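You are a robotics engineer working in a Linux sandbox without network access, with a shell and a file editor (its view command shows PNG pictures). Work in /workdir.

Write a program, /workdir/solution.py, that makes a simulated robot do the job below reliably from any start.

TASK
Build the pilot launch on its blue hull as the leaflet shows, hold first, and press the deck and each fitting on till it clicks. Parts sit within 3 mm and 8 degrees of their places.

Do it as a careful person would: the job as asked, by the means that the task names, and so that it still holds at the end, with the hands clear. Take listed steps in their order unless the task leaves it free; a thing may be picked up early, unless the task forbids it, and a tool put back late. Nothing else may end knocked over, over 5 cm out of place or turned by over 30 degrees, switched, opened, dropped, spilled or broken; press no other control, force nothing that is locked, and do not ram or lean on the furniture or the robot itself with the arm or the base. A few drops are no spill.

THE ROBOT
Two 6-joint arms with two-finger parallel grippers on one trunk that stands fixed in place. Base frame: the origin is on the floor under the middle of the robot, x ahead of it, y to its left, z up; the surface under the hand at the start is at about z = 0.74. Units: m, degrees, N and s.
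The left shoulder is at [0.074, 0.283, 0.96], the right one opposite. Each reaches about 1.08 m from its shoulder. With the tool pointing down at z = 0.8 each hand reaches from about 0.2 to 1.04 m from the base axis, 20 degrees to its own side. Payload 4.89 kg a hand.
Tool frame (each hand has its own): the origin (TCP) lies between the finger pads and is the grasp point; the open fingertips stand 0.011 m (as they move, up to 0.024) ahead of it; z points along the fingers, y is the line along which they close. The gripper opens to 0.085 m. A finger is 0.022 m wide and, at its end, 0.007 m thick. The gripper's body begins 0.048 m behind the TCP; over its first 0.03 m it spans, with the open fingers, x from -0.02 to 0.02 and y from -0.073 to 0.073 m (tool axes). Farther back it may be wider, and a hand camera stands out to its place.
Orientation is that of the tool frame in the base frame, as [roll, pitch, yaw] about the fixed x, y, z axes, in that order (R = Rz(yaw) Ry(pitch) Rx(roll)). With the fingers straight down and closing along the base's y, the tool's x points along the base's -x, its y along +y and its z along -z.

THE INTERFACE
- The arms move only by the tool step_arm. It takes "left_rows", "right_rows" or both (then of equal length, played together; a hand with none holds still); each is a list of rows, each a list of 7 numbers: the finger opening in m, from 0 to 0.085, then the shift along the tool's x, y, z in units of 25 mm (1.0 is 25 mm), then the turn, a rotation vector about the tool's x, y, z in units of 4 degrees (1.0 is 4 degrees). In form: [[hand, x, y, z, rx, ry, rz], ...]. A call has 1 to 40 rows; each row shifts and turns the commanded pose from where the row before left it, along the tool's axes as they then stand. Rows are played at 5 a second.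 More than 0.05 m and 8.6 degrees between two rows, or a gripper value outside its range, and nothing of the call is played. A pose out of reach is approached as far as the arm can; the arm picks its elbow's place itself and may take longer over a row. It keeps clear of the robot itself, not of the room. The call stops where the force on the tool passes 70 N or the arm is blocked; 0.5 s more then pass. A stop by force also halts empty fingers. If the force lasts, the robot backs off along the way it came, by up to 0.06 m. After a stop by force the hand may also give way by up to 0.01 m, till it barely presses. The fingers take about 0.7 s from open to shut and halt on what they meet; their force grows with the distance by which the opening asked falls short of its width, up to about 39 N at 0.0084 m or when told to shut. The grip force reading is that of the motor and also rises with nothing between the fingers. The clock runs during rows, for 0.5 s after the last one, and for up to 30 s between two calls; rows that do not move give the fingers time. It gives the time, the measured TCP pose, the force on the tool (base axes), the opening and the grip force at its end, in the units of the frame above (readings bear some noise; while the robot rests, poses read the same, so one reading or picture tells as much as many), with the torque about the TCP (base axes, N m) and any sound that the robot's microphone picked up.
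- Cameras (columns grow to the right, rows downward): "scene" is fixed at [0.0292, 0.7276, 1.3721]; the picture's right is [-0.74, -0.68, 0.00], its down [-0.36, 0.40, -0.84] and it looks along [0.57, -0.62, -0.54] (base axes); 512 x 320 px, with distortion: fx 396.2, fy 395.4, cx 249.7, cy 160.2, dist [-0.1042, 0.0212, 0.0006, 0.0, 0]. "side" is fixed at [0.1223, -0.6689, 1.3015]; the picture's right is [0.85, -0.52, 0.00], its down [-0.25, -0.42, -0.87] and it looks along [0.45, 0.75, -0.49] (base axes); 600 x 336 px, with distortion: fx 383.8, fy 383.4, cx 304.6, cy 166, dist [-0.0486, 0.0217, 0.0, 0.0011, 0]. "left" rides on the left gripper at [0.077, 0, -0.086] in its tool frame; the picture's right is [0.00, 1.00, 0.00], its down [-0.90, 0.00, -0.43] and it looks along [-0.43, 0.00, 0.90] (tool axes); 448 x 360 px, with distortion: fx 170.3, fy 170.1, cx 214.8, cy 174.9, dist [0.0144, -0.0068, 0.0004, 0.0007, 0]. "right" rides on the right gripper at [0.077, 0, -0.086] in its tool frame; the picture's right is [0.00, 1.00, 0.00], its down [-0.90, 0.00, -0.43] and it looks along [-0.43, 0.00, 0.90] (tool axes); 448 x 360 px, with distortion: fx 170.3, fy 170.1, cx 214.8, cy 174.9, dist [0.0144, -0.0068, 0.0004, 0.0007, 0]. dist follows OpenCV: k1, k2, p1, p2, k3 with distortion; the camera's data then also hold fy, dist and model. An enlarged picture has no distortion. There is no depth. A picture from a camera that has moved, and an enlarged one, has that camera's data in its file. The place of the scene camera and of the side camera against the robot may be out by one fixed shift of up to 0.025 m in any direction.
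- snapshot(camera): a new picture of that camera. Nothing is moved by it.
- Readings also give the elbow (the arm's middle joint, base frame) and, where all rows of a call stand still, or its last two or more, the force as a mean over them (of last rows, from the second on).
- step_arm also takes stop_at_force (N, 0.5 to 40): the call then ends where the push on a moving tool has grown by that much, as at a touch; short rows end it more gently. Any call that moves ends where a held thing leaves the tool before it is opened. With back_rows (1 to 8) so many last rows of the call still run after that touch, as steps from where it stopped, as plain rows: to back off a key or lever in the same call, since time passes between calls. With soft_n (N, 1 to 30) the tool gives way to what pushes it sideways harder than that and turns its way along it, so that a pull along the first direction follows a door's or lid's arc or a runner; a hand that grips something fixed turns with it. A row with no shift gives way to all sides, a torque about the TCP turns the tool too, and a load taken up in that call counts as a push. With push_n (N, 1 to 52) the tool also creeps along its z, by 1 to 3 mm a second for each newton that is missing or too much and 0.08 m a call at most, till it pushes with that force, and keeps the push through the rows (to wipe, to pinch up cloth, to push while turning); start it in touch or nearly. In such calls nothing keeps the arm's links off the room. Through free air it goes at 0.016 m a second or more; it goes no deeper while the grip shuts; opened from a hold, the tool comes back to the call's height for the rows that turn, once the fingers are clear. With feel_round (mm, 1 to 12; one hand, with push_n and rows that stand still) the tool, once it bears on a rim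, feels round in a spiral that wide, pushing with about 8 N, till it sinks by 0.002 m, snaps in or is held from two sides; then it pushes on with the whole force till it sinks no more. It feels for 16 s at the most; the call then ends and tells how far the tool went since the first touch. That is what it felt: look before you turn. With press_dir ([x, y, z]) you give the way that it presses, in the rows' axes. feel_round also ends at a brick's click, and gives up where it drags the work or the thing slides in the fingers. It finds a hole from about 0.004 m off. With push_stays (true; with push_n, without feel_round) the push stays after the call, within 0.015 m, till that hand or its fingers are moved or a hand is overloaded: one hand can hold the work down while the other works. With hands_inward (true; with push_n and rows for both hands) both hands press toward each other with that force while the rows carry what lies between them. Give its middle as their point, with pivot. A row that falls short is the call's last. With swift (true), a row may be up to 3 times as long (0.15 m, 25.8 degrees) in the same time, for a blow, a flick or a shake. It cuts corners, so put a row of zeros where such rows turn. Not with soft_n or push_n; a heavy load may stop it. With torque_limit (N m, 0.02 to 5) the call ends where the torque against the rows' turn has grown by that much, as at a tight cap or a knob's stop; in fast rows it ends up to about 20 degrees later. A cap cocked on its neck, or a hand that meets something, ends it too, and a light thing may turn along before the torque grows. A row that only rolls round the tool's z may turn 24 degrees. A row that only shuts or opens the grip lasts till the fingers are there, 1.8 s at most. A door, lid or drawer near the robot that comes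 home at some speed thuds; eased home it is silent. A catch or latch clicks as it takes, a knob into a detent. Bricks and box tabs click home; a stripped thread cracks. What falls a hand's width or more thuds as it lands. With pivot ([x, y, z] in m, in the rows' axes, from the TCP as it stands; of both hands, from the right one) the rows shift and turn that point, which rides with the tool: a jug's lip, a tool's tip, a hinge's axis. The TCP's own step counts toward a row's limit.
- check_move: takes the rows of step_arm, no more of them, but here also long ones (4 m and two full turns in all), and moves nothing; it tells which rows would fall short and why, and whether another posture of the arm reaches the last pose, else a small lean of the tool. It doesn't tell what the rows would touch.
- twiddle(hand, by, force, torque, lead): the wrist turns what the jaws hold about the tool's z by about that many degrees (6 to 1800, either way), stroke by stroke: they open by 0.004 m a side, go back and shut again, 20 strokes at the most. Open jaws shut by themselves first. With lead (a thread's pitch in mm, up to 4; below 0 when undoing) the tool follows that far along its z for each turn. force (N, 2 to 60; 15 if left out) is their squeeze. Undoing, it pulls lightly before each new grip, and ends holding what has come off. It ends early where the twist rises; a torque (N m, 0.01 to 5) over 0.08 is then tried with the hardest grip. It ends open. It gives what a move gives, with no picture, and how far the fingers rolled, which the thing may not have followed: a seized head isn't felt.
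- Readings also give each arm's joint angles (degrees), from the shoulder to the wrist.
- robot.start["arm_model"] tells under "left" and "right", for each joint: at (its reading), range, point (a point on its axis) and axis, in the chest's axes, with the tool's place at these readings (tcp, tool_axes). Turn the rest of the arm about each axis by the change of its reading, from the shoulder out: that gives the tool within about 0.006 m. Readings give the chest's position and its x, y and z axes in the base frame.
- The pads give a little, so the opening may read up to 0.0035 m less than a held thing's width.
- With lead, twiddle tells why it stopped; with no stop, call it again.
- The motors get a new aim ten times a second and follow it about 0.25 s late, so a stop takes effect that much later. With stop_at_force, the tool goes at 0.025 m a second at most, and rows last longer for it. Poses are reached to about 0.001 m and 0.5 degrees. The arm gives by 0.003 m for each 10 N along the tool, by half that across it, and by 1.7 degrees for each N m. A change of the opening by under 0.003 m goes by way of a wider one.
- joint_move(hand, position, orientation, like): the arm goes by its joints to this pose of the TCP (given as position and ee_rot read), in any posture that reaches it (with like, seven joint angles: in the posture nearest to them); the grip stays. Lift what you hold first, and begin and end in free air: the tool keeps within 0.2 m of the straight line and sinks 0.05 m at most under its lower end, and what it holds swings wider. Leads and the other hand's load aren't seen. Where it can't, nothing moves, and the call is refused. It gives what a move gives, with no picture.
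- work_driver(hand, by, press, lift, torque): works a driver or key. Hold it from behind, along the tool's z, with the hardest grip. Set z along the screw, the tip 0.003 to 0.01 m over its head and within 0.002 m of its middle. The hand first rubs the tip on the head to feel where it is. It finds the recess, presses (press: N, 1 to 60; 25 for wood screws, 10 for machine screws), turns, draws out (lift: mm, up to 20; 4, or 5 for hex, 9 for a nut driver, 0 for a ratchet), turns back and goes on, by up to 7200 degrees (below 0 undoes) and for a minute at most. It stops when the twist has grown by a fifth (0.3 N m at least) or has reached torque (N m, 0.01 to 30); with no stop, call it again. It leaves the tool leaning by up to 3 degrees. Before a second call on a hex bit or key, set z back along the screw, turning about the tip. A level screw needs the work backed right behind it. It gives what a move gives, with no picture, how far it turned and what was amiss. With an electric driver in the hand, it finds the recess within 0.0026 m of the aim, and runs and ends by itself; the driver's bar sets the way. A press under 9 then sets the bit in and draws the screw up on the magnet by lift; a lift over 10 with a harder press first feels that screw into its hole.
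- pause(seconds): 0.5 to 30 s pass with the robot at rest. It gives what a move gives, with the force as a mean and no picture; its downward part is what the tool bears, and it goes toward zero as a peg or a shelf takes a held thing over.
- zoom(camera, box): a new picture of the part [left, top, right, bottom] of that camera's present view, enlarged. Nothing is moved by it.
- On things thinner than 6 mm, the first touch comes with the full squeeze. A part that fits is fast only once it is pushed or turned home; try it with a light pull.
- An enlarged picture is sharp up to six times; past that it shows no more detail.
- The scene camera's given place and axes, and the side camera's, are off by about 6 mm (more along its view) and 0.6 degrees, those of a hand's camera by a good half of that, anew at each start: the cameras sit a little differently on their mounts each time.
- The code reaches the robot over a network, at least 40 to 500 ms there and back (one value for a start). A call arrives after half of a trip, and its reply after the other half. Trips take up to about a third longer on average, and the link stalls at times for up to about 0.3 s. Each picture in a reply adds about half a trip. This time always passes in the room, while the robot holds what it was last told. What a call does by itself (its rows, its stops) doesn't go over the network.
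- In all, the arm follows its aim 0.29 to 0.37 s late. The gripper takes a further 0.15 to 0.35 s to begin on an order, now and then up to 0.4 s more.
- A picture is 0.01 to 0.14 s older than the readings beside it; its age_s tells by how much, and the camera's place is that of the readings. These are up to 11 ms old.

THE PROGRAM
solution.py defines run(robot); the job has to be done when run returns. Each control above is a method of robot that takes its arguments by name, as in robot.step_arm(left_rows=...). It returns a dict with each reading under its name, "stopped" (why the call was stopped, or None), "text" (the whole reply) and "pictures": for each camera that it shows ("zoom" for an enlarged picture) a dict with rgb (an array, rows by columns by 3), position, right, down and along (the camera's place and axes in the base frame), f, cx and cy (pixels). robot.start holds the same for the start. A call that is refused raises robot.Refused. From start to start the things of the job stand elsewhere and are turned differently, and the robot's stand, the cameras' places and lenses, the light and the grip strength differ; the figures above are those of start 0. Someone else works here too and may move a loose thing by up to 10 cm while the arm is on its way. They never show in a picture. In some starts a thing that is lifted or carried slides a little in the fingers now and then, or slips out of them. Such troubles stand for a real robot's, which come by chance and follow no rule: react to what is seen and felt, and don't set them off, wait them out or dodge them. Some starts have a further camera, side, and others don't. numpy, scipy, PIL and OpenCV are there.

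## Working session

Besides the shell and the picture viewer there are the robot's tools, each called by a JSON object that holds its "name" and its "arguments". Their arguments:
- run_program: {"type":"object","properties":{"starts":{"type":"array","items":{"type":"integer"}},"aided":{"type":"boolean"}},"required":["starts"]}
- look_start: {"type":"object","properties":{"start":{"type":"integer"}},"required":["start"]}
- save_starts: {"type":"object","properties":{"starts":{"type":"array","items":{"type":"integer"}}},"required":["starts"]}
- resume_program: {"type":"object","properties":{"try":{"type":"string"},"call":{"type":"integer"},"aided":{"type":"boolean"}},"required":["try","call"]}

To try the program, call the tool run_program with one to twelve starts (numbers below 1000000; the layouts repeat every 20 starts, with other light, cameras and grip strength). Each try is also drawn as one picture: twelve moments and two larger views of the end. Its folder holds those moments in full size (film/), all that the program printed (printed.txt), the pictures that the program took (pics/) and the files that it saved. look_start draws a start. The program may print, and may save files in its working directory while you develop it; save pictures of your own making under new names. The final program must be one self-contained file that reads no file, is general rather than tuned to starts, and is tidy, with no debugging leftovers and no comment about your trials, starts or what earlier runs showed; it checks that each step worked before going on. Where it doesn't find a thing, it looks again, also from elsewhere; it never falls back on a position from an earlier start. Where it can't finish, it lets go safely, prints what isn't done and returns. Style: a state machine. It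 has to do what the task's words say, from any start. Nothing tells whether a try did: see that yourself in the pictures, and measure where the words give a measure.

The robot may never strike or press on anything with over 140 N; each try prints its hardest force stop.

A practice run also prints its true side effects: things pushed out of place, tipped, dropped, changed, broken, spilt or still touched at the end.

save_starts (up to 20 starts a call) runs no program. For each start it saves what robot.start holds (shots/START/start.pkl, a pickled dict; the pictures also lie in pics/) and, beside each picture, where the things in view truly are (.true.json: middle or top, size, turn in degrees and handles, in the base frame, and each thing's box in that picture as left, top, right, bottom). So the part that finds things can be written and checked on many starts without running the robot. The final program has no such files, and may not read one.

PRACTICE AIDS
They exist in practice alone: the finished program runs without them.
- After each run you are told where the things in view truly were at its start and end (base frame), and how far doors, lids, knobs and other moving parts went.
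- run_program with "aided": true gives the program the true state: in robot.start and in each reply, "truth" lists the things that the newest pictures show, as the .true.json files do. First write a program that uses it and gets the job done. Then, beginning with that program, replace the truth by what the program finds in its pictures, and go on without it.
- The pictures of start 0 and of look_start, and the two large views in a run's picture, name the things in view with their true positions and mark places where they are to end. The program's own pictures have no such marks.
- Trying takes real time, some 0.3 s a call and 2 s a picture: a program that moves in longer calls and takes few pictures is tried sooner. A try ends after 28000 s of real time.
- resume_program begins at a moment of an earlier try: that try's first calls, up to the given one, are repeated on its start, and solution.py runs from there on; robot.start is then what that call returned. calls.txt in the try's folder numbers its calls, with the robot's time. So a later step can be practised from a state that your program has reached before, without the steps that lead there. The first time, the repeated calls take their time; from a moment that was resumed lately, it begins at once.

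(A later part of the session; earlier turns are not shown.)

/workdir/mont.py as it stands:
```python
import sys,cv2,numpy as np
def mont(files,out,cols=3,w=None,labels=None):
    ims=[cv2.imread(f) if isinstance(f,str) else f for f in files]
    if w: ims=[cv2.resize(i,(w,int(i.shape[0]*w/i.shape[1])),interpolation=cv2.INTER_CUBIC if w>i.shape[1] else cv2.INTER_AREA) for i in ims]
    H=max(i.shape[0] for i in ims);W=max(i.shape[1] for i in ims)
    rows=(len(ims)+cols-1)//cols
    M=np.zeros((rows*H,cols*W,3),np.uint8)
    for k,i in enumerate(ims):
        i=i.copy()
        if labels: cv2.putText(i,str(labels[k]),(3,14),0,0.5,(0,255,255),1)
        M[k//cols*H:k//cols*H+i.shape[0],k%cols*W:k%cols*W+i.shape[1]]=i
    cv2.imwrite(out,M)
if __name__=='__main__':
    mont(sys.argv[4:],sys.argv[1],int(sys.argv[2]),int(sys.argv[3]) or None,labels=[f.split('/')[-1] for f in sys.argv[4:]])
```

```bash
cd /workdir && cat src/f_hull.py src/g_tone.py src/h_find.py src/i_fit.py
```

```text
# ---------------------------------------------------------------- finding the hull

def greenness(rgb):
    red, green, blue = np.moveaxis(np.log(rgb.astype(np.float32) + 15), -1, 0)
    return green - 0.75 * red - 0.25 * blue


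def spot_hull(views):
    """Rough pose of the hull from its green top in wide pictures, or None."""
    cell = 0.004
    xs, ys = np.arange(0.3, 1.1, cell), np.arange(-0.6, 0.6, cell)
    grid = np.stack([*np.meshgrid(xs, ys, indexing="ij"), np.full((len(xs), len(ys)), TABLE + 0.07)], -1)
    votes = np.zeros(grid.shape[:2], np.float32)
    for view in views:
        green = greenness(cv2.GaussianBlur(view.rgb, (0, 0), 0.8))
        green = np.tanh((green - np.median(green[:len(green) // 2]) - 0.17) / 0.05)
        votes += (cv2.remap(green, view.project(grid).astype(np.float32), None, cv2.INTER_LINEAR)
                  * view.shows(grid.reshape(-1, 3)).reshape(votes.shape))
    span = np.arange(-54, 55) * cell / MM
    patch = np.stack(np.meshgrid(span, span, indexing="ij"), -1)
    best, found = 0.15 * len(views), None
    for yaw in range(-180, 180, 3):
        x, y = np.moveaxis(patch @ turn([0, 0, yaw])[:2, :2], -1, 0)
        top = (np.abs(y) < np.interp(x, *np.transpose(HALF_BEAM), left=0, right=0)) & ((abs(x) > 98) | (abs(y) > 41))
        match = cv2.filter2D(votes, -1, (top / top.sum()).astype(np.float32), borderType=cv2.BORDER_CONSTANT)
        i, j = np.unravel_index(match.argmax(), match.shape)
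        if match[i, j] > best:
            best, found = match[i, j], pose((xs[i], ys[j], TABLE), yaw=yaw)
    return found


def box_corners(low, high):
    return np.array([(x, y, z) for x in (low[0], high[0]) for y in (low[1], high[1]) for z in (low[2], high[2])])


def stance(arm, eye, yaw, lean=0.0):
    """Tool pose that brings the camera to this point, or as near to it as the arm reaches."""
    frame = tool_at((0, 0, 0), yaw, lean)
    frame = shifted(frame, eye - carry(frame, CAMERA[:3, 3]))
    home = arm.base + (0.55, 0, 0) - frame[:3, 3]
    for share in np.arange(0, 1, 0.02):
        drawn_in = shifted(frame, share * home * (1, 1, 0))
        if arm.slack(drawn_in) > 0.003:
            break
    return drawn_in


HULL_LOOKS = [((-0.06, 0.04, 0.35), 0, 0), ((-0.01, 0.10, 0.31), -90, 0), ((-0.20, 0.04, 0.24), 0, 25),
              ((-0.01, 0.05, 0.26), 0, -20), ((-0.01, -0.02, 0.33), 90, 0)]
HULL_ENDS = [box_corners((0.085, -0.062, 0.07), (0.20, 0.062, 0.077)),
             box_corners((-0.175, -0.064, 0.07), (-0.08, 0.064, 0.077))]


def green_edges(view):
    """The view with only the borders of the hull's green left to see."""
    red, green, blue = np.moveaxis(cv2.GaussianBlur(view.rgb.astype(np.float32), (0, 0), 0.9), -1, 0)
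    excess = green - 0.75 * red - 0.25 * blue
    view = copy.copy(view)
    view.smooth = np.repeat(0.25 * np.clip(excess / max(np.percentile(excess, 90), 5), 0, 1.2)[..., None], 3, -1)
    return view


def calibrate(albums, hull):
    """Fits the hull's pose and each camera's seat on its mount; also gives the least share of edges met."""
    albums = [[green_edges(view) for view in views] for views in albums]
    spread = np.array([0.01, 0.01, 0.002, 1e-4, 1e-4, 3] + ([0.004] * 3 + [0.5] * 3) * len(albums))
    total = np.zeros(len(spread))
    for reach in (7, 6, 4, 3, 2, 1.4, 1, 0.7, 0.7):
        frame = hull @ twist(total[:6])
        table = []
        for number, views in enumerate(albums, 1):
            columns = slice(6 * number, 6 * number + 6)
            for view in views:
                view.frame = view.tool @ CAMERA @ twist(total[columns])
                points, pulls, offsets, clear, lengths = view.measure(HULL_MARKS, frame, 2.5 * reach)
                rows = np.zeros((len(points), len(spread)))
                rows[:, :6], rows[:, columns] = leverage(points, pulls, frame), -leverage(points, pulls, view.frame)
                table.append((rows, offsets, clear * lengths / 10, np.full(len(points), number)))
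        rows, offsets, weights, numbers = map(np.concatenate, zip(*table))
        total += robust_step(rows, offsets, weights, 2 * reach, spread, total)
    met = min(np.mean(np.abs(offsets[numbers == number + 1]) < 1.2) for number in range(len(albums)))
    return hull @ twist(total[:6]), [twist(part) for part in total[6:].reshape(-1, 6)], met


# ---------------------------------------------------------------- colours

# Each tone: its tolerance in tint, and a chain of (redness, blueness, brightness) against the bare table.
TONES = {
    "wood": (0.035, [(0, 0, 0.05), (0, 0, -0.1), (0.01, 0, -0.5)]),
    "plank": (0.03, [(0.07, -0.1, -0.1), (0.11, -0.19, -0.2), (0.1, -0.15, -0.55)]),
    "dark": (0.045, [(-0.04, 0.07, -1.8), (-0.08, 0.15, -1.0), (-0.11, 0.22, -0.75), (-0.11, 0.22, -0.25)]),
    "glass": (0.08, [(-0.08, 0.15, -0.3), (0.05, 0.05, -0.8), (0.0, 0.05, -1.5)]),
    "lead": (0.04, [(-0.05, 0.1, -1.2), (-0.11, 0.21, -0.6), (-0.13, 0.25, -0.05)]),
    "grey": (0.04, [(-0.1, 0.19, -0.5), (-0.13, 0.23, 0.1)]),
    "white": (0.04, [(-0.06, 0.12, -0.35), (-0.1, 0.17, 0.25), (-0.1, 0.17, 0.6)]),
    "steel": (0.045, [(-0.04, 0.07, -0.9), (-0.1, 0.17, -0.2), (-0.12, 0.2, 0.6)]),
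    "red": (0.1, [(0.25, 0.15, 0.0), (0.5, 0.08, -0.5), (0.95, 0.02, -0.8), (0.25, 0.08, -0.9)]),
    "orange": (0.07, [(0.2, 0.15, 0.05), (0.5, -0.1, -0.3), (0.85, -0.7, -0.6), (0.65, -0.35, -0.8)]),
    "brass": (0.06, [(-0.02, -0.15, 0.45), (0.1, -0.5, 0.1), (0.15, -0.55, -0.4), (0.26, -0.85, -0.8),
                     (0.1, -0.3, -0.85)]),
    "yellow": (0.08, [(0.05, -0.35, 0.0), (0.1, -0.8, -0.25), (0.1, -1.3, -0.4), (0.12, -0.8, -0.65)]),
    "green": (0.09, [(-0.25, 0.1, 0.25), (-0.5, -0.06, -0.15), (-0.9, -0.28, -0.55), (-0.45, -0.15, -0.95)]),
    "blue": (0.09, [(-0.14, 0.42, -0.15), (-0.3, 0.72, -0.3), (-0.2, 0.6, -1.0), (-0.1, 0.35, -0.9)]),
}
TONE_NUMBER = {name: number for number, name in enumerate(TONES)}
PALETTE_LOW, PALETTE_STEP, PALETTE_SIZE = np.array([-1.1, -1.4, -2.0]), np.array([0.02, 0.025, 0.1]), (112, 96, 28)


def tone_table():
    """How well each colour of the palette passes for each tone, from 0 to 255."""
    palette = (np.indices(PALETTE_SIZE).reshape(3, -1).T * PALETTE_STEP + PALETTE_LOW).astype(np.float32)
    table = []
    for tolerance, chain in TONES.values():
        scale = np.array([tolerance, tolerance, 0.12], np.float32)
        colours, links = palette / scale, np.array(chain, np.float32) / scale
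        nearest = np.inf
        for a, b in zip(links, links[1:]):
            share = ((colours - a) @ (b - a) / ((b - a) @ (b - a))).clip(0, 1)
            miss = colours - a - share[:, None] * (b - a)
            nearest = np.minimum(nearest, np.einsum("nk,nk->n", miss, miss))
        table.append((255 / (1 + (nearest / 4) ** 2)).astype(np.uint8))
    return np.array(table)


TONE_TABLE = tone_table()


def log_colours(rgb):
    """Redness, blueness and brightness of each pixel on log scales."""
    red, green, blue = np.moveaxis(np.log(cv2.GaussianBlur(rgb.astype(np.float32), (0, 0), 0.7) + 12), -1, 0)
    return np.dstack([red - green, blue - green, (red + green + blue) / 3])


def wood_tint(views):
    """The commonest tint in one camera's pictures of the table."""
    tints = np.vstack([log_colours(view.rgb)[::3, ::3, :2].reshape(-1, 2) for view in views])
    counts, reds, blues = np.histogram2d(*tints.T, [np.arange(-0.1, 0.4, 0.005), np.arange(-0.6, 0.0, 0.005)])
    i, j = np.unravel_index(ndimage.gaussian_filter(counts, 4).argmax(), counts.shape)
    return np.array([reds[i], blues[j]], np.float32) + 0.0025


def against_wood(rgb, tint):
    """Log colours less the table's tint and the brightness of the bare table nearby."""
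    colours = log_colours(rgb)
    colours[..., :2] -= tint
    coarse = colours[::4, ::4]
    wood = np.exp(-0.5 * ((coarse[..., 0] / 0.025) ** 2 + (coarse[..., 1] / 0.04) ** 2))
    light = np.full(wood.shape, np.percentile(coarse[..., 2], 70), np.float32)
    for width in (30, 8):
        weight = wood * np.exp(-0.5 * ((coarse[..., 2] - light) / 0.4) ** 2)
        light += (cv2.GaussianBlur(weight * (coarse[..., 2] - light), (0, 0), width)
                  / (cv2.GaussianBlur(weight, (0, 0), width) + 0.02))
    colours[..., 2] -= cv2.resize(light, colours.shape[1::-1])
    return colours


def palette_numbers(rgb, tint):
    steps = np.round((against_wood(rgb, tint) - PALETTE_LOW) / PALETTE_STEP).astype(np.int32)
    return np.ravel_multi_index(tuple(np.moveaxis(steps, -1, 0)), PALETTE_SIZE, mode="clip").astype(np.int32)


# ---------------------------------------------------------------- finding parts

@dataclass(eq=False)
class Thing:
    """A part where it was last seen, and how much it looked like its kind."""
    kind: Kind
    frame: np.ndarray
    likeness: float = 1.0

    @property
    def middle(self):
        return carry(self.frame, self.kind.shape.middle)


@lru_cache(maxsize=4000)
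def template(shape, direction):
    """Points of the shape and of a ring round it as seen from this direction, with their tones and weights."""
    direction = unit(np.array(direction, float))
    index = shape.face(shape.middle + 0.3 * direction)
    tones = shape.skin_owner[index]
    tones = np.array([TONE_NUMBER[solid.tone] for solid in shape.solids])[tones]
    chosen, weights = [], []
    for tone in np.unique(tones):
        members = index[tones == tone]
        members = members[np.linspace(0, len(members) - 1, min(len(members), 45)).astype(int)]
        facing = shape.skin_normal[members] @ direction
        chosen.append(members)
        weights.append(facing * (np.sum(tones == tone) * facing.mean()) ** 0.75 / facing.sum())
    chosen, weights = np.concatenate(chosen), np.concatenate(weights)
    axes = np.linalg.svd(direction[None])[2][1:]
    flat = (shape.corners - shape.middle) @ axes.T
    border = flat[ConvexHull(flat).vertices]
    border = np.vstack([border, border[:1]])
    run = np.concatenate([[0], np.cumsum(np.linalg.norm(np.diff(border, axis=0), axis=1))])
    ring = np.column_stack([np.interp(np.linspace(0, run[-1], 36, endpoint=False), run, b) for b in border.T])
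    ring += 3.5 * MM * unit(np.roll(ring, -1, 0) - np.roll(ring, 1, 0)) @ np.array([[0, -1.0], [1.0, 0]])
    points = np.vstack([shape.skin[chosen], shape.middle + ring @ axes]).astype(np.float32)
    tones = [TONE_NUMBER[shape.solids[owner].tone] for owner in shape.skin_owner[chosen]] + [0] * len(ring)
    return points, np.array(tones, np.uint8), (weights / weights.sum()).astype(np.float32)


def breadth(shape, rotation):
    return np.sqrt(np.prod(np.ptp(shape.corners @ rotation[:2].T, axis=0)))


class Colours:
    """The tones in one view, and which of its pixels are screened by things known."""

    def __init__(self, view, tint):
        self.view = view
        self.numbers = palette_numbers(view.rgb, tint)
        screened = np.zeros(self.numbers.shape, np.uint8)
        for shape, frame in view.screens:
            for solid in shape.solids:
                corners = carry(frame, solid.corners)
                if ((corners - view.eye) @ view.frame[:3, 2]).min() > 0.01:
                    cv2.fillConvexPoly(screened, cv2.convexHull(view.project(corners).astype(np.int32)), 1)
        self.open = screened == 0
        self.open[[0, -1]] = self.open[:, [0, -1]] = False

    def tone(self, name):
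        return TONE_TABLE[TONE_NUMBER[name]][self.numbers] / np.float32(255)

    def likeness(self, shape, rotation, places, ring_weight=1.0):
        """How much the picture looks like the shape, so turned, with its middle at each of these places."""
        view = self.view
        direction = unit(view.eye - places.mean(0)) @ rotation
        points, tones, weights = template(shape, tuple(np.round(direction * 9).astype(int).tolist()))
        axes = view.frame[:3, :3]
        local = (((places - view.eye) @ axes).astype(np.float32)[:, None]
                 + ((points - shape.middle) @ (rotation.T @ axes)).astype(np.float32))
        scale = np.float32(view.f) / np.maximum(local[..., 2], np.float32(0.01))
        columns = (local[..., 0] * scale + np.float32(view.centre[0] + 0.5)).astype(int).clip(0, view.size[0] - 1)
        rows = (local[..., 1] * scale + np.float32(view.centre[1] + 0.5)).astype(int).clip(0, view.size[1] - 1)
        shown = self.open[rows, columns]
        match = TONE_TABLE[tones, self.numbers[rows, columns]] * shown / np.float32(255)
        count = len(weights)
        seen = shown[:, :count] @ weights
        body = match[:, :count] @ weights / np.maximum(seen, 0.75)
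        ring = (match[:, count:].sum(1) + 2) / (shown[:, count:].sum(1) + 4)
        return body * ring ** ring_weight

    def blots(self, shape, rest, level, most):
        """Pixels round which there is a blot with the shape's size and share of tones."""
        view = self.view
        per_metre = view.f / ((view.on_level(view.size / 2, level) - view.eye) @ view.frame[:3, 2])
        width = 0.3 * breadth(shape, rest) * per_metre
        step = max(1, int(width / 2.5))
        numbers, shown = self.numbers[::step, ::step], self.open[::step, ::step]
        _, tones, weights = template(shape, tuple(np.round(rest[2] * 9).astype(int).tolist()))
        shares = np.bincount(tones[:len(weights)], weights)
        maps = {tone: TONE_TABLE[tone][numbers] * shown / np.float32(255) for tone in np.flatnonzero(shares)}
        near = [cv2.GaussianBlur(image, (0, 0), width / step) for image in maps.values()]
        blot = sum(shares[tone] * np.tanh(image / shares[tone]) for tone, image in zip(maps, near))
        blot -= 0.6 * cv2.GaussianBlur(np.max(list(maps.values()), 0), (0, 0), 2.5 * width / step)
        rows, columns = np.nonzero((blot == ndimage.maximum_filter(blot, 5)) & (blot > 0.14))
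        return np.column_stack([columns, rows])[np.argsort(-blot[rows, columns])[:most]] * step

    def best_pose(self, kind, rest, place):
        """The pose near this place of the middle, resting as given, that looks most like the picture."""
        shape = kind.shape
        upright = rest[2, 2] > 0.9
        period = kind.period if upright else 360
        yaws = np.arange(0, period, 10 if shape.radius > 0.06 else 15) if period else [0]
        step, swing = max(breadth(shape, rest) / 8, shape.radius / 8, 2.5 * MM), 6
        for half in (3, 2, 1, 1):
            grid = np.indices((2 * half + 1, 2 * half + 1, 1)).reshape(3, -1).T - (half, half, 0)
            places = place + step * grid
            scores = np.array([self.likeness(shape, turn([0, 0, yaw]) @ rest, places) for yaw in yaws])
            i, j = np.unravel_index(scores.argmax(), scores.shape)
            yaw, place, step = yaws[i], places[j], step / 2
            if scores[i, j] < 0.2:
                break
            yaws, swing = (yaw + np.array([0, -swing, swing]) if period else [0]), swing / 2
        rotation = turn([0, 0, yaw]) @ rest
        return Thing(kind, pose(place - rotation @ shape.middle, rotation), float(scores[i, j]))

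    def candidates(self, kind, floor, rests=(np.eye(3),)):
        found = []
        for rest in rests:
            level = floor - ((kind.shape.corners - kind.shape.middle) @ rest[2]).min()
            for pixel in self.blots(kind.shape, rest, level, 3 + len(kind.seats)):
                found.append(self.best_pose(kind, rest, self.view.on_level(pixel, level)))
        return found


def overlap(a, b):
    """Whether the middle of one thing lies within the other."""
    for one, other in ((a, b), (b, a)):
        shape = one.kind.shape
        local = carry(inverse(one.frame), other.middle) - shape.middle
        if (np.abs(local) < (shape.high - shape.low) / 2 + 4 * MM)[:2].all() and abs(local[2]) < 0.04:
            return True
    return False


def sort_out(candidates, wanted, least=0.3):
    """The likeliest things that don't overlap, no more of each kind than is wanted."""
    wanted, chosen = list(wanted), []
    for thing in sorted(candidates, key=lambda thing: -thing.likeness * thing.kind.shape.radius ** 0.1):
        if thing.likeness > least and thing.kind in wanted and not any(overlap(thing, other) for other in chosen):
            wanted.remove(thing.kind)
            chosen.append(thing)
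    return chosen


def carries(thing, other):
    """Whether the other stands on this thing, on something that this thing carries, or is this thing."""
    shape, foot = thing.kind.shape, carry(inverse(thing.frame), other.frame[:3, 3])
    return foot[2] > -MM and ((shape.low < foot) & (foot < shape.high))[:2].all()


# ---------------------------------------------------------------- measuring a part closely

@dataclass
class Match:
    """A pose, the share of its outline that lies on edges of the picture, and that outline's length in mm."""
    frame: np.ndarray
    met: float = 0.0
    length: float = 0.0

    @property
    def support(self):
        return (self.met - 0.4) * self.length


def surroundings(shape, frame, margin):
    return carry(frame, box_corners(shape.low - margin, shape.high + margin))


def pixels_per_mm(view, shape, frame):
    return MM * view.f / np.linalg.norm(view.eye - carry(frame, shape.middle))


def turned_about(frame, point, vector):
    return pose(point, turn(vector)) @ pose(-point) @ frame


def scan_edges(view, shape, frames, shifts):
    """Of these poses, each moved by each shift, the one whose outline runs best along the picture's edges."""
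    across, down = (cv2.Sobel(view.smooth, -1, dx, 1 - dx, ksize=1) / 2 for dx in (1, 0))
    grain = np.dstack([(a * b).sum(2) for a, b in ((across, across), (across, down), (down, down))])
    grain = cv2.GaussianBlur(grain / (grain[..., :1] + grain[..., 2:] + 0.03 ** 2), (0, 0),
                             0.25 * pixels_per_mm(view, shape, frames[0]))
    best, found = -1, frames[0]
    for frame in frames:
        points, _, normals, lengths = view.outline(shape, frame)
        if len(points) < 8:
            continue
        points, (nx, ny), lengths = (part[..., ::1 + len(points) // 160] for part in (points.T, normals.T, lengths))
        pixels = view.project(points.T + shifts[:, None]).astype(np.float32)
        weights = np.column_stack([nx * nx, 2 * nx * ny, ny * ny]) * (lengths / lengths.sum())[:, None]
        scores = (cv2.remap(grain, pixels, None, cv2.INTER_LINEAR) * weights).sum((1, 2))
        if scores.max() > best:
            best, found = scores.max(), shifted(frame, shifts[scores.argmax()])
    return found


def fit_edges(view, shape, frame, pivot, spread):
    """Moves the shape about the pivot's axes, within the spread, till its outline lies on the picture's edges."""
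    total, spread, held = np.zeros(6), np.array(spread, float) + 1e-7, inverse(pivot) @ frame
    per_mm = pixels_per_mm(view, shape, frame)
    for reach in (0.9, 0.6, 0.4, 0.3, 0.3):
        moved = pivot @ twist(total)
        points, pulls, offsets, clear, lengths = view.measure(shape, moved @ held, max(reach * per_mm, 1.2))
        if len(points) < 8:
            return Match(frame)
        total += robust_step(leverage(points, pulls, moved), offsets, clear * lengths / 10,
                             max(0.7 * reach * per_mm, 1), spread, total)
    met = np.average((np.abs(offsets) < max(0.4 * per_mm, 1)) * np.minimum(2 * clear, 1), weights=lengths)
    return Match(pivot @ twist(total) @ held, met, lengths.sum() / per_mm)


def fit_standing(view, kind, frame, reach):
    """Place and yaw of a part that rests on a level floor, no point of it farther than reach from the frame's."""
    shape, steps = kind.shape, np.arange(-reach, reach + 1e-9, 0.7 * MM)
    middle, has_yaw = carry(frame, shape.middle), kind.period or frame[2, 2] < 0.9
    frames = [turned_about(frame, middle, UP * np.degrees(step / shape.radius)) for step in (steps if has_yaw else [0])]
    frame = scan_edges(view, shape, frames, np.array([(x, y, 0) for x in steps for y in steps]))
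    return fit_edges(view, shape, frame, pose(carry(frame, shape.middle)), (0.002, 0.002, 0, 0, 0, 4 * bool(has_yaw)))


def pinpoint(view, tint, thing):
    """The thing as a close view shows it near where it was last seen, its ends told apart; None if it is gone."""
    kind, colours = thing.kind, Colours(view, tint)
    seeds = [thing.frame, colours.best_pose(kind, thing.frame[:3, :3], thing.middle).frame]
    match = max((fit_standing(view, kind, seed, 0.006) for seed in seeds), key=lambda match: match.met)
    if kind.period == 360:
        other = turned_about(match.frame, carry(match.frame, kind.shape.solids[0].corners.mean(0)), 180 * UP)
        match = max(match, fit_standing(view, kind, other, 0.002), key=lambda match: match.support)
    likeness = colours.likeness(kind.shape, match.frame[:3, :3], carry(match.frame, [kind.shape.middle]), 0)[0]
    return Thing(kind, match.frame) if likeness > 0.3 and match.met > 0.4 else None


def fit_held(view, kind, frame):
    """Pose of a part between the fingers, where it can slide down the pads and swing about the line of closing."""
    shape, pads = kind.shape, view.tool @ pose((0, 0, 0.012))
    swings = np.arange(-12, 12.1, np.degrees(0.7 * MM / shape.radius))
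    frames = [turned_about(frame, pads[:3, 3], pads[:3, 1] * swing) for swing in swings]
    seed = scan_edges(view, shape, frames, np.outer(np.arange(-1.5, 12, 0.5) * MM, -UP))
    match = fit_edges(view, shape, seed, pads, (0.00005, 0.0003, 0.001, 0.5, 2, 0.5 * bool(kind.period)))
    swing = turn_of(match.frame[:3, :3] @ frame[:3, :3].T) @ pads[:3, 1]
    if abs(np.radians(swing)) * shape.radius < 2 * MM:
        swing = 0.0
    frame = turned_about(frame, pads[:3, 3], pads[:3, 1] * swing)
    slide = (carry(match.frame, shape.middle) - carry(frame, shape.middle))[2]
    return Match(shifted(frame, slide * UP), match.met, match.length)
```

```bash
cd /workdir && python3 summ.py runs/015_start2 runs/015_start5 runs/015_start14 runs/015_start18 runs/015_start12 runs/015_start16; cat lib.py
```

```text
== runs/015_start2 Not done, as the motor wouldn't go in place: motor, servo, deck, bollard, bollard, bollard, bollard, winch, towing post, life raft, cabin, smoke stack, vent, wheelhouse, roof, radar dome, mast / sim 344 s, cpu 21 s
   hull [0.6600 -0.0050 0.7399] -89.98 met 0.88 found 19, least like 0.67
  #126 motor l pin0.5 r(-0.2,0.0 0.69) g(-0.3,-0.4 0.65) {carry_over:the held thing left the tool; the comman} <lose_part> <search>
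  #142 motor l pin1.2 r(-1.7,-0.0 0.58) g(0.3,-0.6 0.62) held z-0.3 p0.0 0.66 | {insert:the held thing left the tool; the comman} n0 F1 [-0.3 -1.0 21.4] <lose_part> <search>
  #161 motor l pinGONE <search>
  #168 motor l pinGONE <search>
  #175 motor l pinGONE <search>
  #182 motor l pinGONE <search>
  #189 motor l pinGONE <search>
  #196 motor l pinGONE <search>
  #203 motor l pinGONE <search>
  #210 motor l pinGONE <search>
  #217 motor l pinGONE <search>
  #224 motor l pinGONE <search>
  #231 motor l pinGONE <search>
  #238 motor l pinGONE <search> <withdraw>
== runs/015_start5 Not done, as the motor is out of reach: motor, servo, deck, bollard, bollard, bollard, bollard, winch, towing post, life raft, cabin, smoke stack, vent, wheelhouse, roof, radar dome, mast / sim 313 s, cpu 11 s
   hull [0.7599 0.0950 0.7400] -89.95 met 0.87 found 19, least like 0.58
  #99 battery l pin1.4 r(-0.0,0.4 0.60) g(-0.7,-0.2 0.81) held z-1.5 p3.5 0.74 | t3.3 n12 F7 [0.1 0.6 3.0] <feel_in> {feel_in:it sank and bears again, or is held from} n3 F7 [-1.9 0.5 3.3] <reseat> n15 F16 [-1.5 0.1 3.0] <back_off> <put_back> held z4.9 p-4.2 0.62 <set_down>
  #173 motor l pin1.0 r(-0.2,0.2 0.69) g(-0.5,0.8 0.61) {carry_over:the held thing left the tool; the comman} <lose_part> <search> <withdraw>
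== runs/015_start14 Not done, as the winch wouldn't go in place: winch, towing post, life raft, cabin, smoke stack, vent, wheelhouse, roof, radar dome, mast / sim 669 s, cpu 23 s
   hull [0.7100 0.0949 0.7402] -89.92 met 0.84 found 19, least like 0.58
  #99 battery l pin3.9 r(0.5,-0.6 0.58) g(0.3,1.3 0.62) held z-0.2 p-3.8 0.66 | t2.0 n1 F2 [0.0 0.0 1.9] i(0.4,-0.6 0.66)
  #135 servo r L10 g90/0 RELAY pin1.7 r(-1.3,3.3 0.36)
  #142 servo r L10 g90/0 RELAY pinGONE <search>
  #150 servo r g90/0 RELAY pin0.2 r(-0.2,-0.1 0.96) g(0.1,-0.2 0.93) {carry_over:the held thing left the tool; the comman} <lose_part> <search>
  #167 servo r g90/0 RELAY pin0.1 r(-0.1,-0.0 0.98) g(0.2,0.5 0.88) held z-0.1 p0.0 0.89 <set_down>
  #247 bollard l L10 pin0.2 r(-0.2,0.3 0.46) g(-0.1,-1.1 0.51) held z0.1 p0.0 0.65 | t4.1 SNAP n5 F3 [-0.3 -0.7 0.5]
  #280 winch r pin0.9 r(-0.1,0.3 0.88) g(-0.1,-0.2 0.90) {carry_over:the held thing left the tool; the comman} <lose_part> <search>
  #297 winch l pinGONE <search>
  #305 winch r pinGONE <search>
  #313 winch r pinGONE <search>
  #320 winch r pinGONE <search>
  #327 winch r pinGONE <search>
  #334 winch r pinGONE <search>
  #341 winch r L10 g90/0 pin4.0 {reach_down:the force on the tool changed by as much}
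  #346 winch r g90/0 pin2.8 {reach_down:the force on the tool changed by as much}
  #359 winch r g90/0 pin3.8 {reach_down:the force on the tool changed by as much} <withdraw>
== runs/015_start18 Not done, as the smoke stack wouldn't go in place: smoke stack, vent, wheelhouse, roof, radar dome, mast / sim 717 s, cpu 21 s
   hull [0.6600 0.0949 0.7401] -90.05 met 0.87 found 19, least like 0.58
  #207 bollard l L10 pin2.2 r(0.1,0.1 0.46) g(-1.0,0.2 0.41) held z1.4 p-0.0 0.64 | SNAP t-0.5 n0 F2 [0.5 -0.7 -0.5]
  #255 towing po l pin0.5 r(-0.3,0.2 0.74) g(-0.1,2.0 0.72) held z-0.0 p0.0 0.71 | t5.6 SNAP n9 F6 [-0.7 -0.3 -0.3]
  #316 smoke sta r pin1.2 r(-0.4,0.1 0.90) g(-0.0,-0.7 0.87) {carry_over:the held thing left the tool; the comman} <lose_part> <search>
  #332 smoke sta l pinGONE <search>
  #340 smoke sta l pinGONE <search>
  #347 smoke sta l pinGONE <search>
  #354 smoke sta l pinGONE <search>
  #361 smoke sta l pinGONE <search>
  #368 smoke sta l pinGONE <search>
  #375 smoke sta l pinGONE <search>
  #382 smoke sta l pinGONE <search>
  #389 smoke sta l pinGONE <search>
  #396 smoke sta l pinGONE <search>
  #403 smoke sta l pinGONE <search>
  #410 smoke sta l pinGONE <search>
  #417 smoke sta l pinGONE <search> <withdraw>
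== runs/015_start12 Not done: every part is in place, but a catch has popped and wouldn't click again. / sim 1713 s, cpu 23 s
   hull [0.7101 -0.0051 0.7398] -90.04 met 0.82 found 19, least like 0.60
  #180 bollard l L10 pin1.3 r(0.2,0.0 0.84) g(0.2,-0.7 0.76) held z-0.2 p-0.0 0.77 | t7.3 SNAP n9 F4 [0.3 -0.1 0.9]
  #203 bollard l pin1.0 r(-0.0,0.0 0.82) g(-0.1,-0.4 0.72) held z0.0 p0.0 0.73 | t5.2 SNAP n7 F5 [0.2 0.0 0.4]
  #225 bollard l pin0.5 r(-0.0,-0.5 0.82) g(-0.3,-1.1 0.73) held z0.1 p0.0 0.74 | t6.5 SNAP n9 F4 [-1.0 0.0 0.0]
  #249 bollard r pin0.2 r(-0.2,0.0 0.72) g(-0.2,1.5 0.70) held z0.0 p0.0 0.59 | t5.7 SNAP n7 F2 [-1.0 0.3 0.2]
  #304 life raft r pin0.5 r(0.5,-0.2 0.96) g(-0.1,0.9 0.68) held z0.0 p0.0 0.94 | t5.3 SNAP n7 F4 [-0.1 -0.1 0.3]
  #346 smoke sta r pin2.9 r(0.3,-0.1 0.99) g(-0.0,-0.9 0.91) {carry_over:the held thing left the tool; the comman} <lose_part> <search>
  #396 wheelhous r pin1.3 r(-0.0,-0.0 0.94) g(-0.1,0.4 0.91) held z0.2 p-0.0 0.94 | SNAP,POP t0.3 n12 F7 [-0.4 -0.2 0.1] <press_again deck> n8 F7  <press_again cabin> SNAP n0 F1 
  #455 roof r pin0.2 r(-0.0,-0.1 0.67) g(0.1,-1.2 0.69) held z0.6 p0.0 0.66 | t5.8 POP POP SNAP SNAP POP n12 F6 [-0.7 0.1 -0.1] SNAP <press_again deck> n8 F9  <press_again cabin> n8 F7  <press_again wheelhouse> n0 F0  <press_again roof> n8 F7  <press_again deck> n8 F7  <press_again cabin> n8 F7  <press_again wheelhouse> n0 F0  <press_again roof> n8 F7 
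  #563 radar dom r pin2.0 r(0.5,0.2 0.98) g(-0.1,1.2 0.97) held z-1.1 p-12.8 0.39 <put_back> held z-1.9 p-11.1 0.35 <set_down>
  #584 radar dom r pin0.2 r(1.4,0.3 0.66) g(-0.3,-1.6 0.77) held z-0.1 p-13.4 0.65 | t7.6 POP SNAP POP SNAP POP,POP n12 F8 [0.2 2.0 6.8] <feel_in> {feel_in:it sank and bears again, or is held from} SNAP n3 F8 [0.5 2.0 7.0] <reseat> n0 F0 [0.5 2.0 7.0] <back_off> <put_back> held z2.1 p-12.7 0.68 <set_down>
  #621 radar dom r pin2.2 r(0.0,-0.2 0.82) g(0.1,-1.5 0.83) held z0.1 p-12.5 0.75 | t7.1 POP SNAP POP,SNAP SNAP n11 F9 [-0.7 1.3 6.6] <press_again deck> n8 F7  <press_again cabin> n8 F7  <press_again wheelhouse> n0 F0  <press_again roof> n8 F7  <press_again radar dome> n8 F1  <press_again deck> n8 F7  <press_again cabin> n8 F8  <press_again wheelhouse> n0 F0  <press_again roof> n8 F7  <press_again radar dome> n8 F1 
  #752 mast r pin1.2 r(-0.0,-0.2 0.75) g(-0.1,0.4 0.76) held z0.2 p-0.0 0.71 | t6.9 POP SNAP SNAP n10 F5 [-0.2 -0.3 -0.1] <press_again deck> n8 F9  <press_again cabin> n8 F7  <press_again wheelhouse> n0 F0  <press_again roof> n8 F8  <press_again mast> n8 F6  <press_again deck> n8 F7  <press_again cabin> n8 F9  <press_again wheelhouse> n0 F0  <press_again roof> n8 F8  <press_again mast> n8 F7  <withdraw>
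== runs/015_start16 Not done: every part is in place, but a catch has popped and wouldn't click again. / sim 1883 s, cpu 23 s
   hull [0.6600 0.0450 0.7402] -89.98 met 0.85 found 19, least like 0.59
  #99 battery l pin2.5 r(-0.1,0.2 0.75) g(0.1,0.5 0.76) held z-1.9 p4.5 0.70 | t5.3 n12 F7 [0.3 1.4 3.6] <feel_in> {feel_in:it sank and bears again, or is held from} n3 F7 [-1.7 2.0 3.7] <reseat> n15 F17 [-0.8 1.7 3.2] <back_off> <put_back> held z5.7 p-10.4 0.55 <set_down>
  #150 battery l pin1.3 r(-0.3,0.2 0.77) g(0.0,1.6 0.74) held z-2.4 p3.5 0.68 | t7.9 n12 F7 [-0.4 0.9 3.9] <feel_in> {feel_in:it sank and bears again, or is held from} n3 F7 [-1.8 1.7 4.3] <reseat> n15 F17 [-0.9 1.1 3.3] <back_off> <put_back> held z-0.7 p5.9 0.64 <set_down>
  #202 battery l pin1.5 r(0.0,0.3 0.71) g(-0.1,-1.3 0.76) held z-2.5 p0.0 0.68 | t2.5 n3 F4 [-0.2 0.2 2.4] i(-0.3,-0.3 0.52)
  #222 motor l pin2.5 r(-0.3,-0.2 0.74) g(0.5,0.9 0.77) held z-0.5 p0.0 0.74 | t4.6 n7 F4 [-0.4 -0.4 0.3] i(0.5,0.5 0.71)
  #311 bollard l pin1.4 r(-0.1,0.2 0.74) g(-0.0,0.5 0.75) held z0.1 p0.0 0.69 | t5.4 SNAP n8 F5 [-0.8 -0.5 0.0]
  #442 vent r L10 pin1.7 r(-0.2,0.1 0.92) g(-0.0,-0.2 0.85) held z0.1 p-0.0 0.80 | t5.5 SNAP n7 F4 [-0.2 -0.2 -0.2] POP <press_again deck> n8 F8  <press_again cabin> SNAP n0 F1 
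  #481 wheelhous r pin0.4 r(-0.1,-0.1 0.88) g(-0.1,-0.1 0.85) held z-0.2 p0.0 0.74 | t4.0 POP SNAP n12 F6 [-0.1 0.2 0.1] <press_again deck> n8 F7  <press_again cabin> SNAP n0 F2 
  #528 roof r pin1.5 r(-0.5,0.0 0.76) g(0.9,-0.1 0.72) held z0.3 p0.0 0.69 | SNAP,POP t-0.1 POP SNAP n12 F7 [0.0 0.0 -0.6] <press_again deck> n8 F7  <press_again cabin> n8 F7  <press_again wheelhouse> n0 F0  <press_again roof> n8 F7  <press_again deck> n8 F8  <press_again cabin> n8 F7  <press_again wheelhouse> n0 F0  <press_again roof> n8 F8 
  #637 radar dom r pin1.3 r(0.1,0.3 0.93) g(0.1,-0.8 0.97) held z-0.1 p0.0 0.92 | SNAP t0.8 n0 F2 [0.0 1.0 0.8] <press_again deck> n8 F7  <press_again cabin> n8 F7  <press_again wheelhouse> n0 F0  <press_again roof> n8 F7  <press_again radar dome> n8 F7  <press_again deck> n8 F7  <press_again cabin> n8 F7  <press_again wheelhouse> n0 F0  <press_again roof> n8 F7  <press_again radar dome> n8 F9 
  #757 mast r pin1.9 r(-0.0,-0.1 0.77) g(0.0,0.7 0.76) held z0.1 p0.0 0.72 | t5.2 SNAP n5 F2 [-0.1 0.1 0.1] <press_again deck> n8 F7  <press_again cabin> n8 F7  <press_again wheelhouse> n0 F0  <press_again roof> POP SNAP n8 F7  <press_again mast> n8 F7  <press_again deck> n8 F7  <press_again cabin> n8 F7  <press_again wheelhouse> n0 F0  <press_again roof> n8 F8  <press_again mast> POP SNAP n8 F7  <withdraw>
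import glob,pickle,sys,os
_here=os.path.dirname(os.path.abspath(__file__))
exec(compile(''.join(open(f).read() for f in sorted(glob.glob(_here+'/src/[a-y]_*.py'))),'SRC','exec'))
np.set_printoptions(precision=4,suppress=True,linewidth=160)
from mont import mont
def draw(view,items,scale=2,crop=None):
    im=cv2.resize(np.ascontiguousarray(view.rgb[:,:,::-1]),None,fx=scale,fy=scale,interpolation=cv2.INTER_CUBIC)
    allp=[]
    for shape,frame in items:
        _,px,_,_=view.outline(shape,frame)
        for p in px:
            q=(p+.5)*scale-.5;cv2.circle(im,(int(round(q[0])),int(round(q[1]))),1 if scale>1 else 0,(255,0,255),-1);allp.append(q)
    if crop and allp:
        c=((np.min(allp,0)+np.max(allp,0))/2).astype(int)
        im=cv2.getRectSubPix(im,(crop,crop),(float(c[0]),float(c[1])))
    return im
def dataset(start):
    f=sorted(glob.glob(f'{_here}/runs/01[012]_start{start}/data.pkl'))[-1]
    cal=pickle.load(open(_here+'/cal2.pkl','rb')) if os.path.exists(_here+'/cal2.pkl') else {}
    hull,out=pickle.load(open(f,'rb'));V=[]
    for tag,h,pic,tool,gap in out:
        v=View(pic,tool,cal[start][1][HANDS.index(h)] if start in cal else np.eye(4),[(gripper(gap),tool)]);v.tag=tag;v.hand=h;V.append(v)
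    return (cal[start][0] if start in cal else hull),V
def bgr(v):return np.ascontiguousarray(v.rgb[:,:,::-1])

import json
NAMES={'steering servo':'servo','launch motor':'motor','launch battery':'battery','trim weight':'trim weight','main deck':'deck','deck bollard':'bollard','towing post':'towing post','anchor winch':'winch','launch cabin':'cabin','life raft':'life raft','mushroom vent':'vent','smoke stack':'smoke stack','wheelhouse':'wheelhouse','wheelhouse roof':'roof'}
K={k.name:k for k in KIT}
STARTS=(0,2,5,6,7,10,13,15,17,19)
def truth(s):
    T={}
    for f in glob.glob(f'{_here}/shots/{s%20}/pics/*.true.json'):
        for t in json.load(open(f))['things']:
            if t['name'] in NAMES:
                k=K[NAMES[t['name']]];F=pose((*t['centre'][:2],TABLE),yaw=t['yaw'])
                T[k.name,tuple(t['centre'])]=(k,F@pose((-k.shape.middle[0],0,0)))
    return list(T.values())

def stream(f):
    f=open(f,'rb');out=[]
    while True:
        try:out.append(pickle.load(f))
        except Exception:return out
def fits(d,keep=lambda e:True):
    L=stream(d+'/log.pkl');out=[]
    for e in stream(d+'/fits.pkl'):
        if not keep(e):continue
        v=View(L[e['n']][2]['pictures']['zoom'],e['tool'],np.eye(4),[(gripper(e['gap']),e['tool'])]);v.frame=e['cam'];e['view']=v;e['k']=K[e['kind']];e['run']=d[5:];out.append(e)
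    return out
```

```bash
cd /workdir && for s in 2 5 14 18 12 9 11; do echo == $s; grep -n -B6 -A3 "left the tool" runs/015_start$s/events.txt | cut -c1-220 | grep -v "fit_\|pinpoint" | grep -v "^--"; done; ls runs/015_start2 runs/015_start2/pics | head -40
```

```text
== 2
101-     #130 l 8 {'stop_at_force': 4} [454.3 295.4 772.3] F [0.4 0.1 -0.1] gap 34.1
103-171s #131 grasp 
104-     #132 l 2 {} [454.3 295.4 772.4] F [0.0 -0.2 0.1] gap 23.9
106-173s #133 carry_over 
107:     #134 l 20 {} [541.8 181.3 831.8] F [0.1 -0.2 -0.7] gap 0.0 stopped in row 10 (left hand): the held thing left the tool; the commanded pose is now the
108-176s #134 lose_part 
109-     #137 l 6 {} [541.2 182.3 870.4] F [0.1 -0.1 -0.1] gap 0.0
110-178s #137 search 
123-194s #149 carry_over 
124-     #150 l 18 {} [660.8 23.9 841.8] F [-0.1 -0.1 -0.4] gap 23.8
125-199s #150 check_hold 
127-199s #151 insert goal [660.0 24.5 806.3]
128-     #152 l 4 {'stop_at_force': 4.5} [659.7 23.5 827.7] F [-0.5 0.1 -1.2] gap 0.0
129:     #153 l 8 {'stop_at_force': 4.5} [659.7 23.5 827.7] F [-0.1 0.7 0.2] gap 0.0 stopped in row 1 (left hand): the held thing left the tool; the commanded pose is now the 
130-202s #153 lose_part 
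131-     #156 l 6 {} [659.1 23.0 867.2] F [-0.1 0.2 0.0] gap 0.0
132-204s #156 search 
== 5
162-     #177 l 7 {'stop_at_force': 4} [570.1 328.3 772.8] F [0.1 -0.9 0.4] gap 34.1
164-276s #178 grasp 
165-     #179 l 2 {} [570.1 328.3 772.8] F [0.3 0.1 0.0] gap 23.8
167-278s #180 carry_over 
168:     #181 l 26 {} [758.5 122.1 845.6] F [-0.3 -0.3 -0.1] gap 0.2 stopped in row 26 (left hand): the held thing left the tool; the commanded pose is now the
169-285s #181 lose_part 
170-     #184 l 6 {} [759.1 122.1 885.5] F [0.3 -0.0 0.2] gap 0.2
171-288s #184 search 
== 14
139-     #155 r 10 {'stop_at_force': 4} [609.2 85.6 772.2] F [0.0 0.5 0.0] gap 36.4
141-255s #156 grasp 
142-     #157 r 2 {} [609.2 85.6 772.3] F [0.0 0.1 0.0] gap 26.1
144-257s #158 carry_over 
145:     #159 r 20 {} [618.8 -39.9 809.7] F [0.1 0.4 0.2] gap 0.0 stopped in row 10 (right hand): the held thing left the tool; the commanded pose is now th
146-260s #159 lose_part 
147-     #162 r 6 {} [618.6 -37.9 848.9] F [-0.1 -0.1 -0.0] gap 0.0
148-263s #162 search 
338-     #285 r 10 {'stop_at_force': 4} [548.5 -197.7 766.9] F [0.6 0.7 0.5] gap 39.4
340-516s #286 grasp 
341-     #287 r 2 {} [548.5 -197.7 766.9] F [0.1 -0.1 -0.4] gap 30.0
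343-518s #288 carry_over 
344:     #289 r 25 {} [636.8 -121.7 828.2] F [-0.1 -0.1 -0.1] gap 0.0 stopped in row 15 (right hand): the held thing left the tool; the commanded pose is now th
345-522s #289 lose_part 
346-     #292 r 6 {} [636.0 -122.0 868.1] F [-0.1 0.3 -0.2] gap 0.0
347-525s #292 search 
== 18
405-     #320 r 12 {'stop_at_force': 4} [743.4 -272.1 771.1] F [0.8 0.4 0.1] gap 35.9
407-564s #321 grasp 
408-     #322 r 2 {} [743.4 -272.1 771.2] F [-0.0 -0.1 0.3] gap 25.9
410-566s #323 carry_over 
411:     #324 r 24 {} [691.0 -16.1 897.2] F [-1.1 -0.9 0.4] gap 0.2 stopped in row 16 (right hand): the held thing left the tool; the commanded pose is now th
412-570s #324 lose_part 
413-     #327 r 6 {} [691.2 -17.5 937.7] F [-0.0 0.0 0.1] gap 0.2
414-572s #327 search 
== 12
433-     #350 r 12 {'stop_at_force': 4} [688.9 -370.9 772.2] F [-0.5 -0.1 -0.4] gap 35.8
435-602s #351 grasp 
436-     #352 r 2 {} [688.9 -371.0 772.1] F [-0.0 -0.1 -0.2] gap 26.0
438-604s #353 carry_over 
439:     #354 r 24 {} [697.3 -236.4 868.8] F [0.4 0.6 -0.2] gap 0.0 stopped in row 10 (right hand): the held thing left the tool; the commanded pose is now th
440-607s #354 lose_part 
441-     #357 r 6 {} [695.7 -235.2 909.2] F [-0.4 0.1 -0.2] gap 0.0
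442-609s #357 search 
== 9
34-     #85 l 7 {'stop_at_force': 4} [857.5 135.9 768.3] F [-0.2 0.2 0.7] gap 44.4
36-86s #86 grasp 
37-     #87 l 2 {} [857.5 135.9 768.4] F [-0.1 0.0 -0.0] gap 34.1
39-88s #88 carry_over 
40:     #89 l 26 {} [831.0 95.1 795.8] F [0.8 0.6 -1.1] gap 0.0 stopped in row 8 (left hand): the held thing left the tool; the commanded pose is now the 
41-90s #89 lose_part 
42-     #92 l 6 {} [831.1 95.4 837.8] F [-0.5 0.2 0.3] gap 0.0
43-92s #92 search 
636-     #508 r 12 {'stop_at_force': 4} [573.0 -234.1 765.1] F [1.0 0.2 -0.1] gap 56.6
638-841s #509 grasp 
639-     #510 r 2 {} [572.9 -234.0 765.1] F [0.0 -0.1 0.1] gap 46.1
641-844s #511 carry_over 
642:     #512 r 17 {} [654.1 -129.4 888.3] F [-0.6 0.8 -0.2] gap 0.0 stopped in row 11 (right hand): the held thing left the tool; the commanded pose is now th
643-846s #512 lose_part 
644-     #515 r 6 {} [652.1 -131.3 929.6] F [-0.3 -0.1 -0.2] gap 0.0
645-848s #515 search 
== 11
509-     #395 r 12 {'stop_at_force': 4} [748.7 -178.6 766.4] F [-0.4 -0.2 -0.8] gap 56.4
511-805s #396 grasp 
512-     #397 r 2 {} [748.7 -178.6 766.7] F [-0.1 -0.1 0.1] gap 46.1
514-809s #398 carry_over 
515:     #399 r 21 {} [710.2 -81.3 879.3] F [0.8 -1.4 -0.2] gap 0.0 stopped in row 11 (right hand): the held thing left the tool; the commanded pose is now th
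516-812s #399 lose_part 
517-     #402 r 6 {} [709.7 -82.8 920.1] F [-0.2 0.1 -0.0] gap 0.0
518-816s #402 search 
runs/015_start2:
cal.pkl
calls.txt
end.png
events.txt
film
film.png
fits.pkl
log.pkl
pics
printed.txt
solution.py
states.pkl

runs/015_start2/pics:
000_left.json
000_left.png
000_right.json
000_right.png
000_scene.json
000_scene.png
000_side.json
000_side.png
004_zoom.json
004_zoom.png
005_zoom.json
005_zoom.png
007_zoom.json
007_zoom.png
008_zoom.json
008_zoom.png
011_zoom.json
011_zoom.png
012_zoom.json
012_zoom.png
014_zoom.json
014_zoom.png
015_zoom.json
015_zoom.png
018_zoom.json
```

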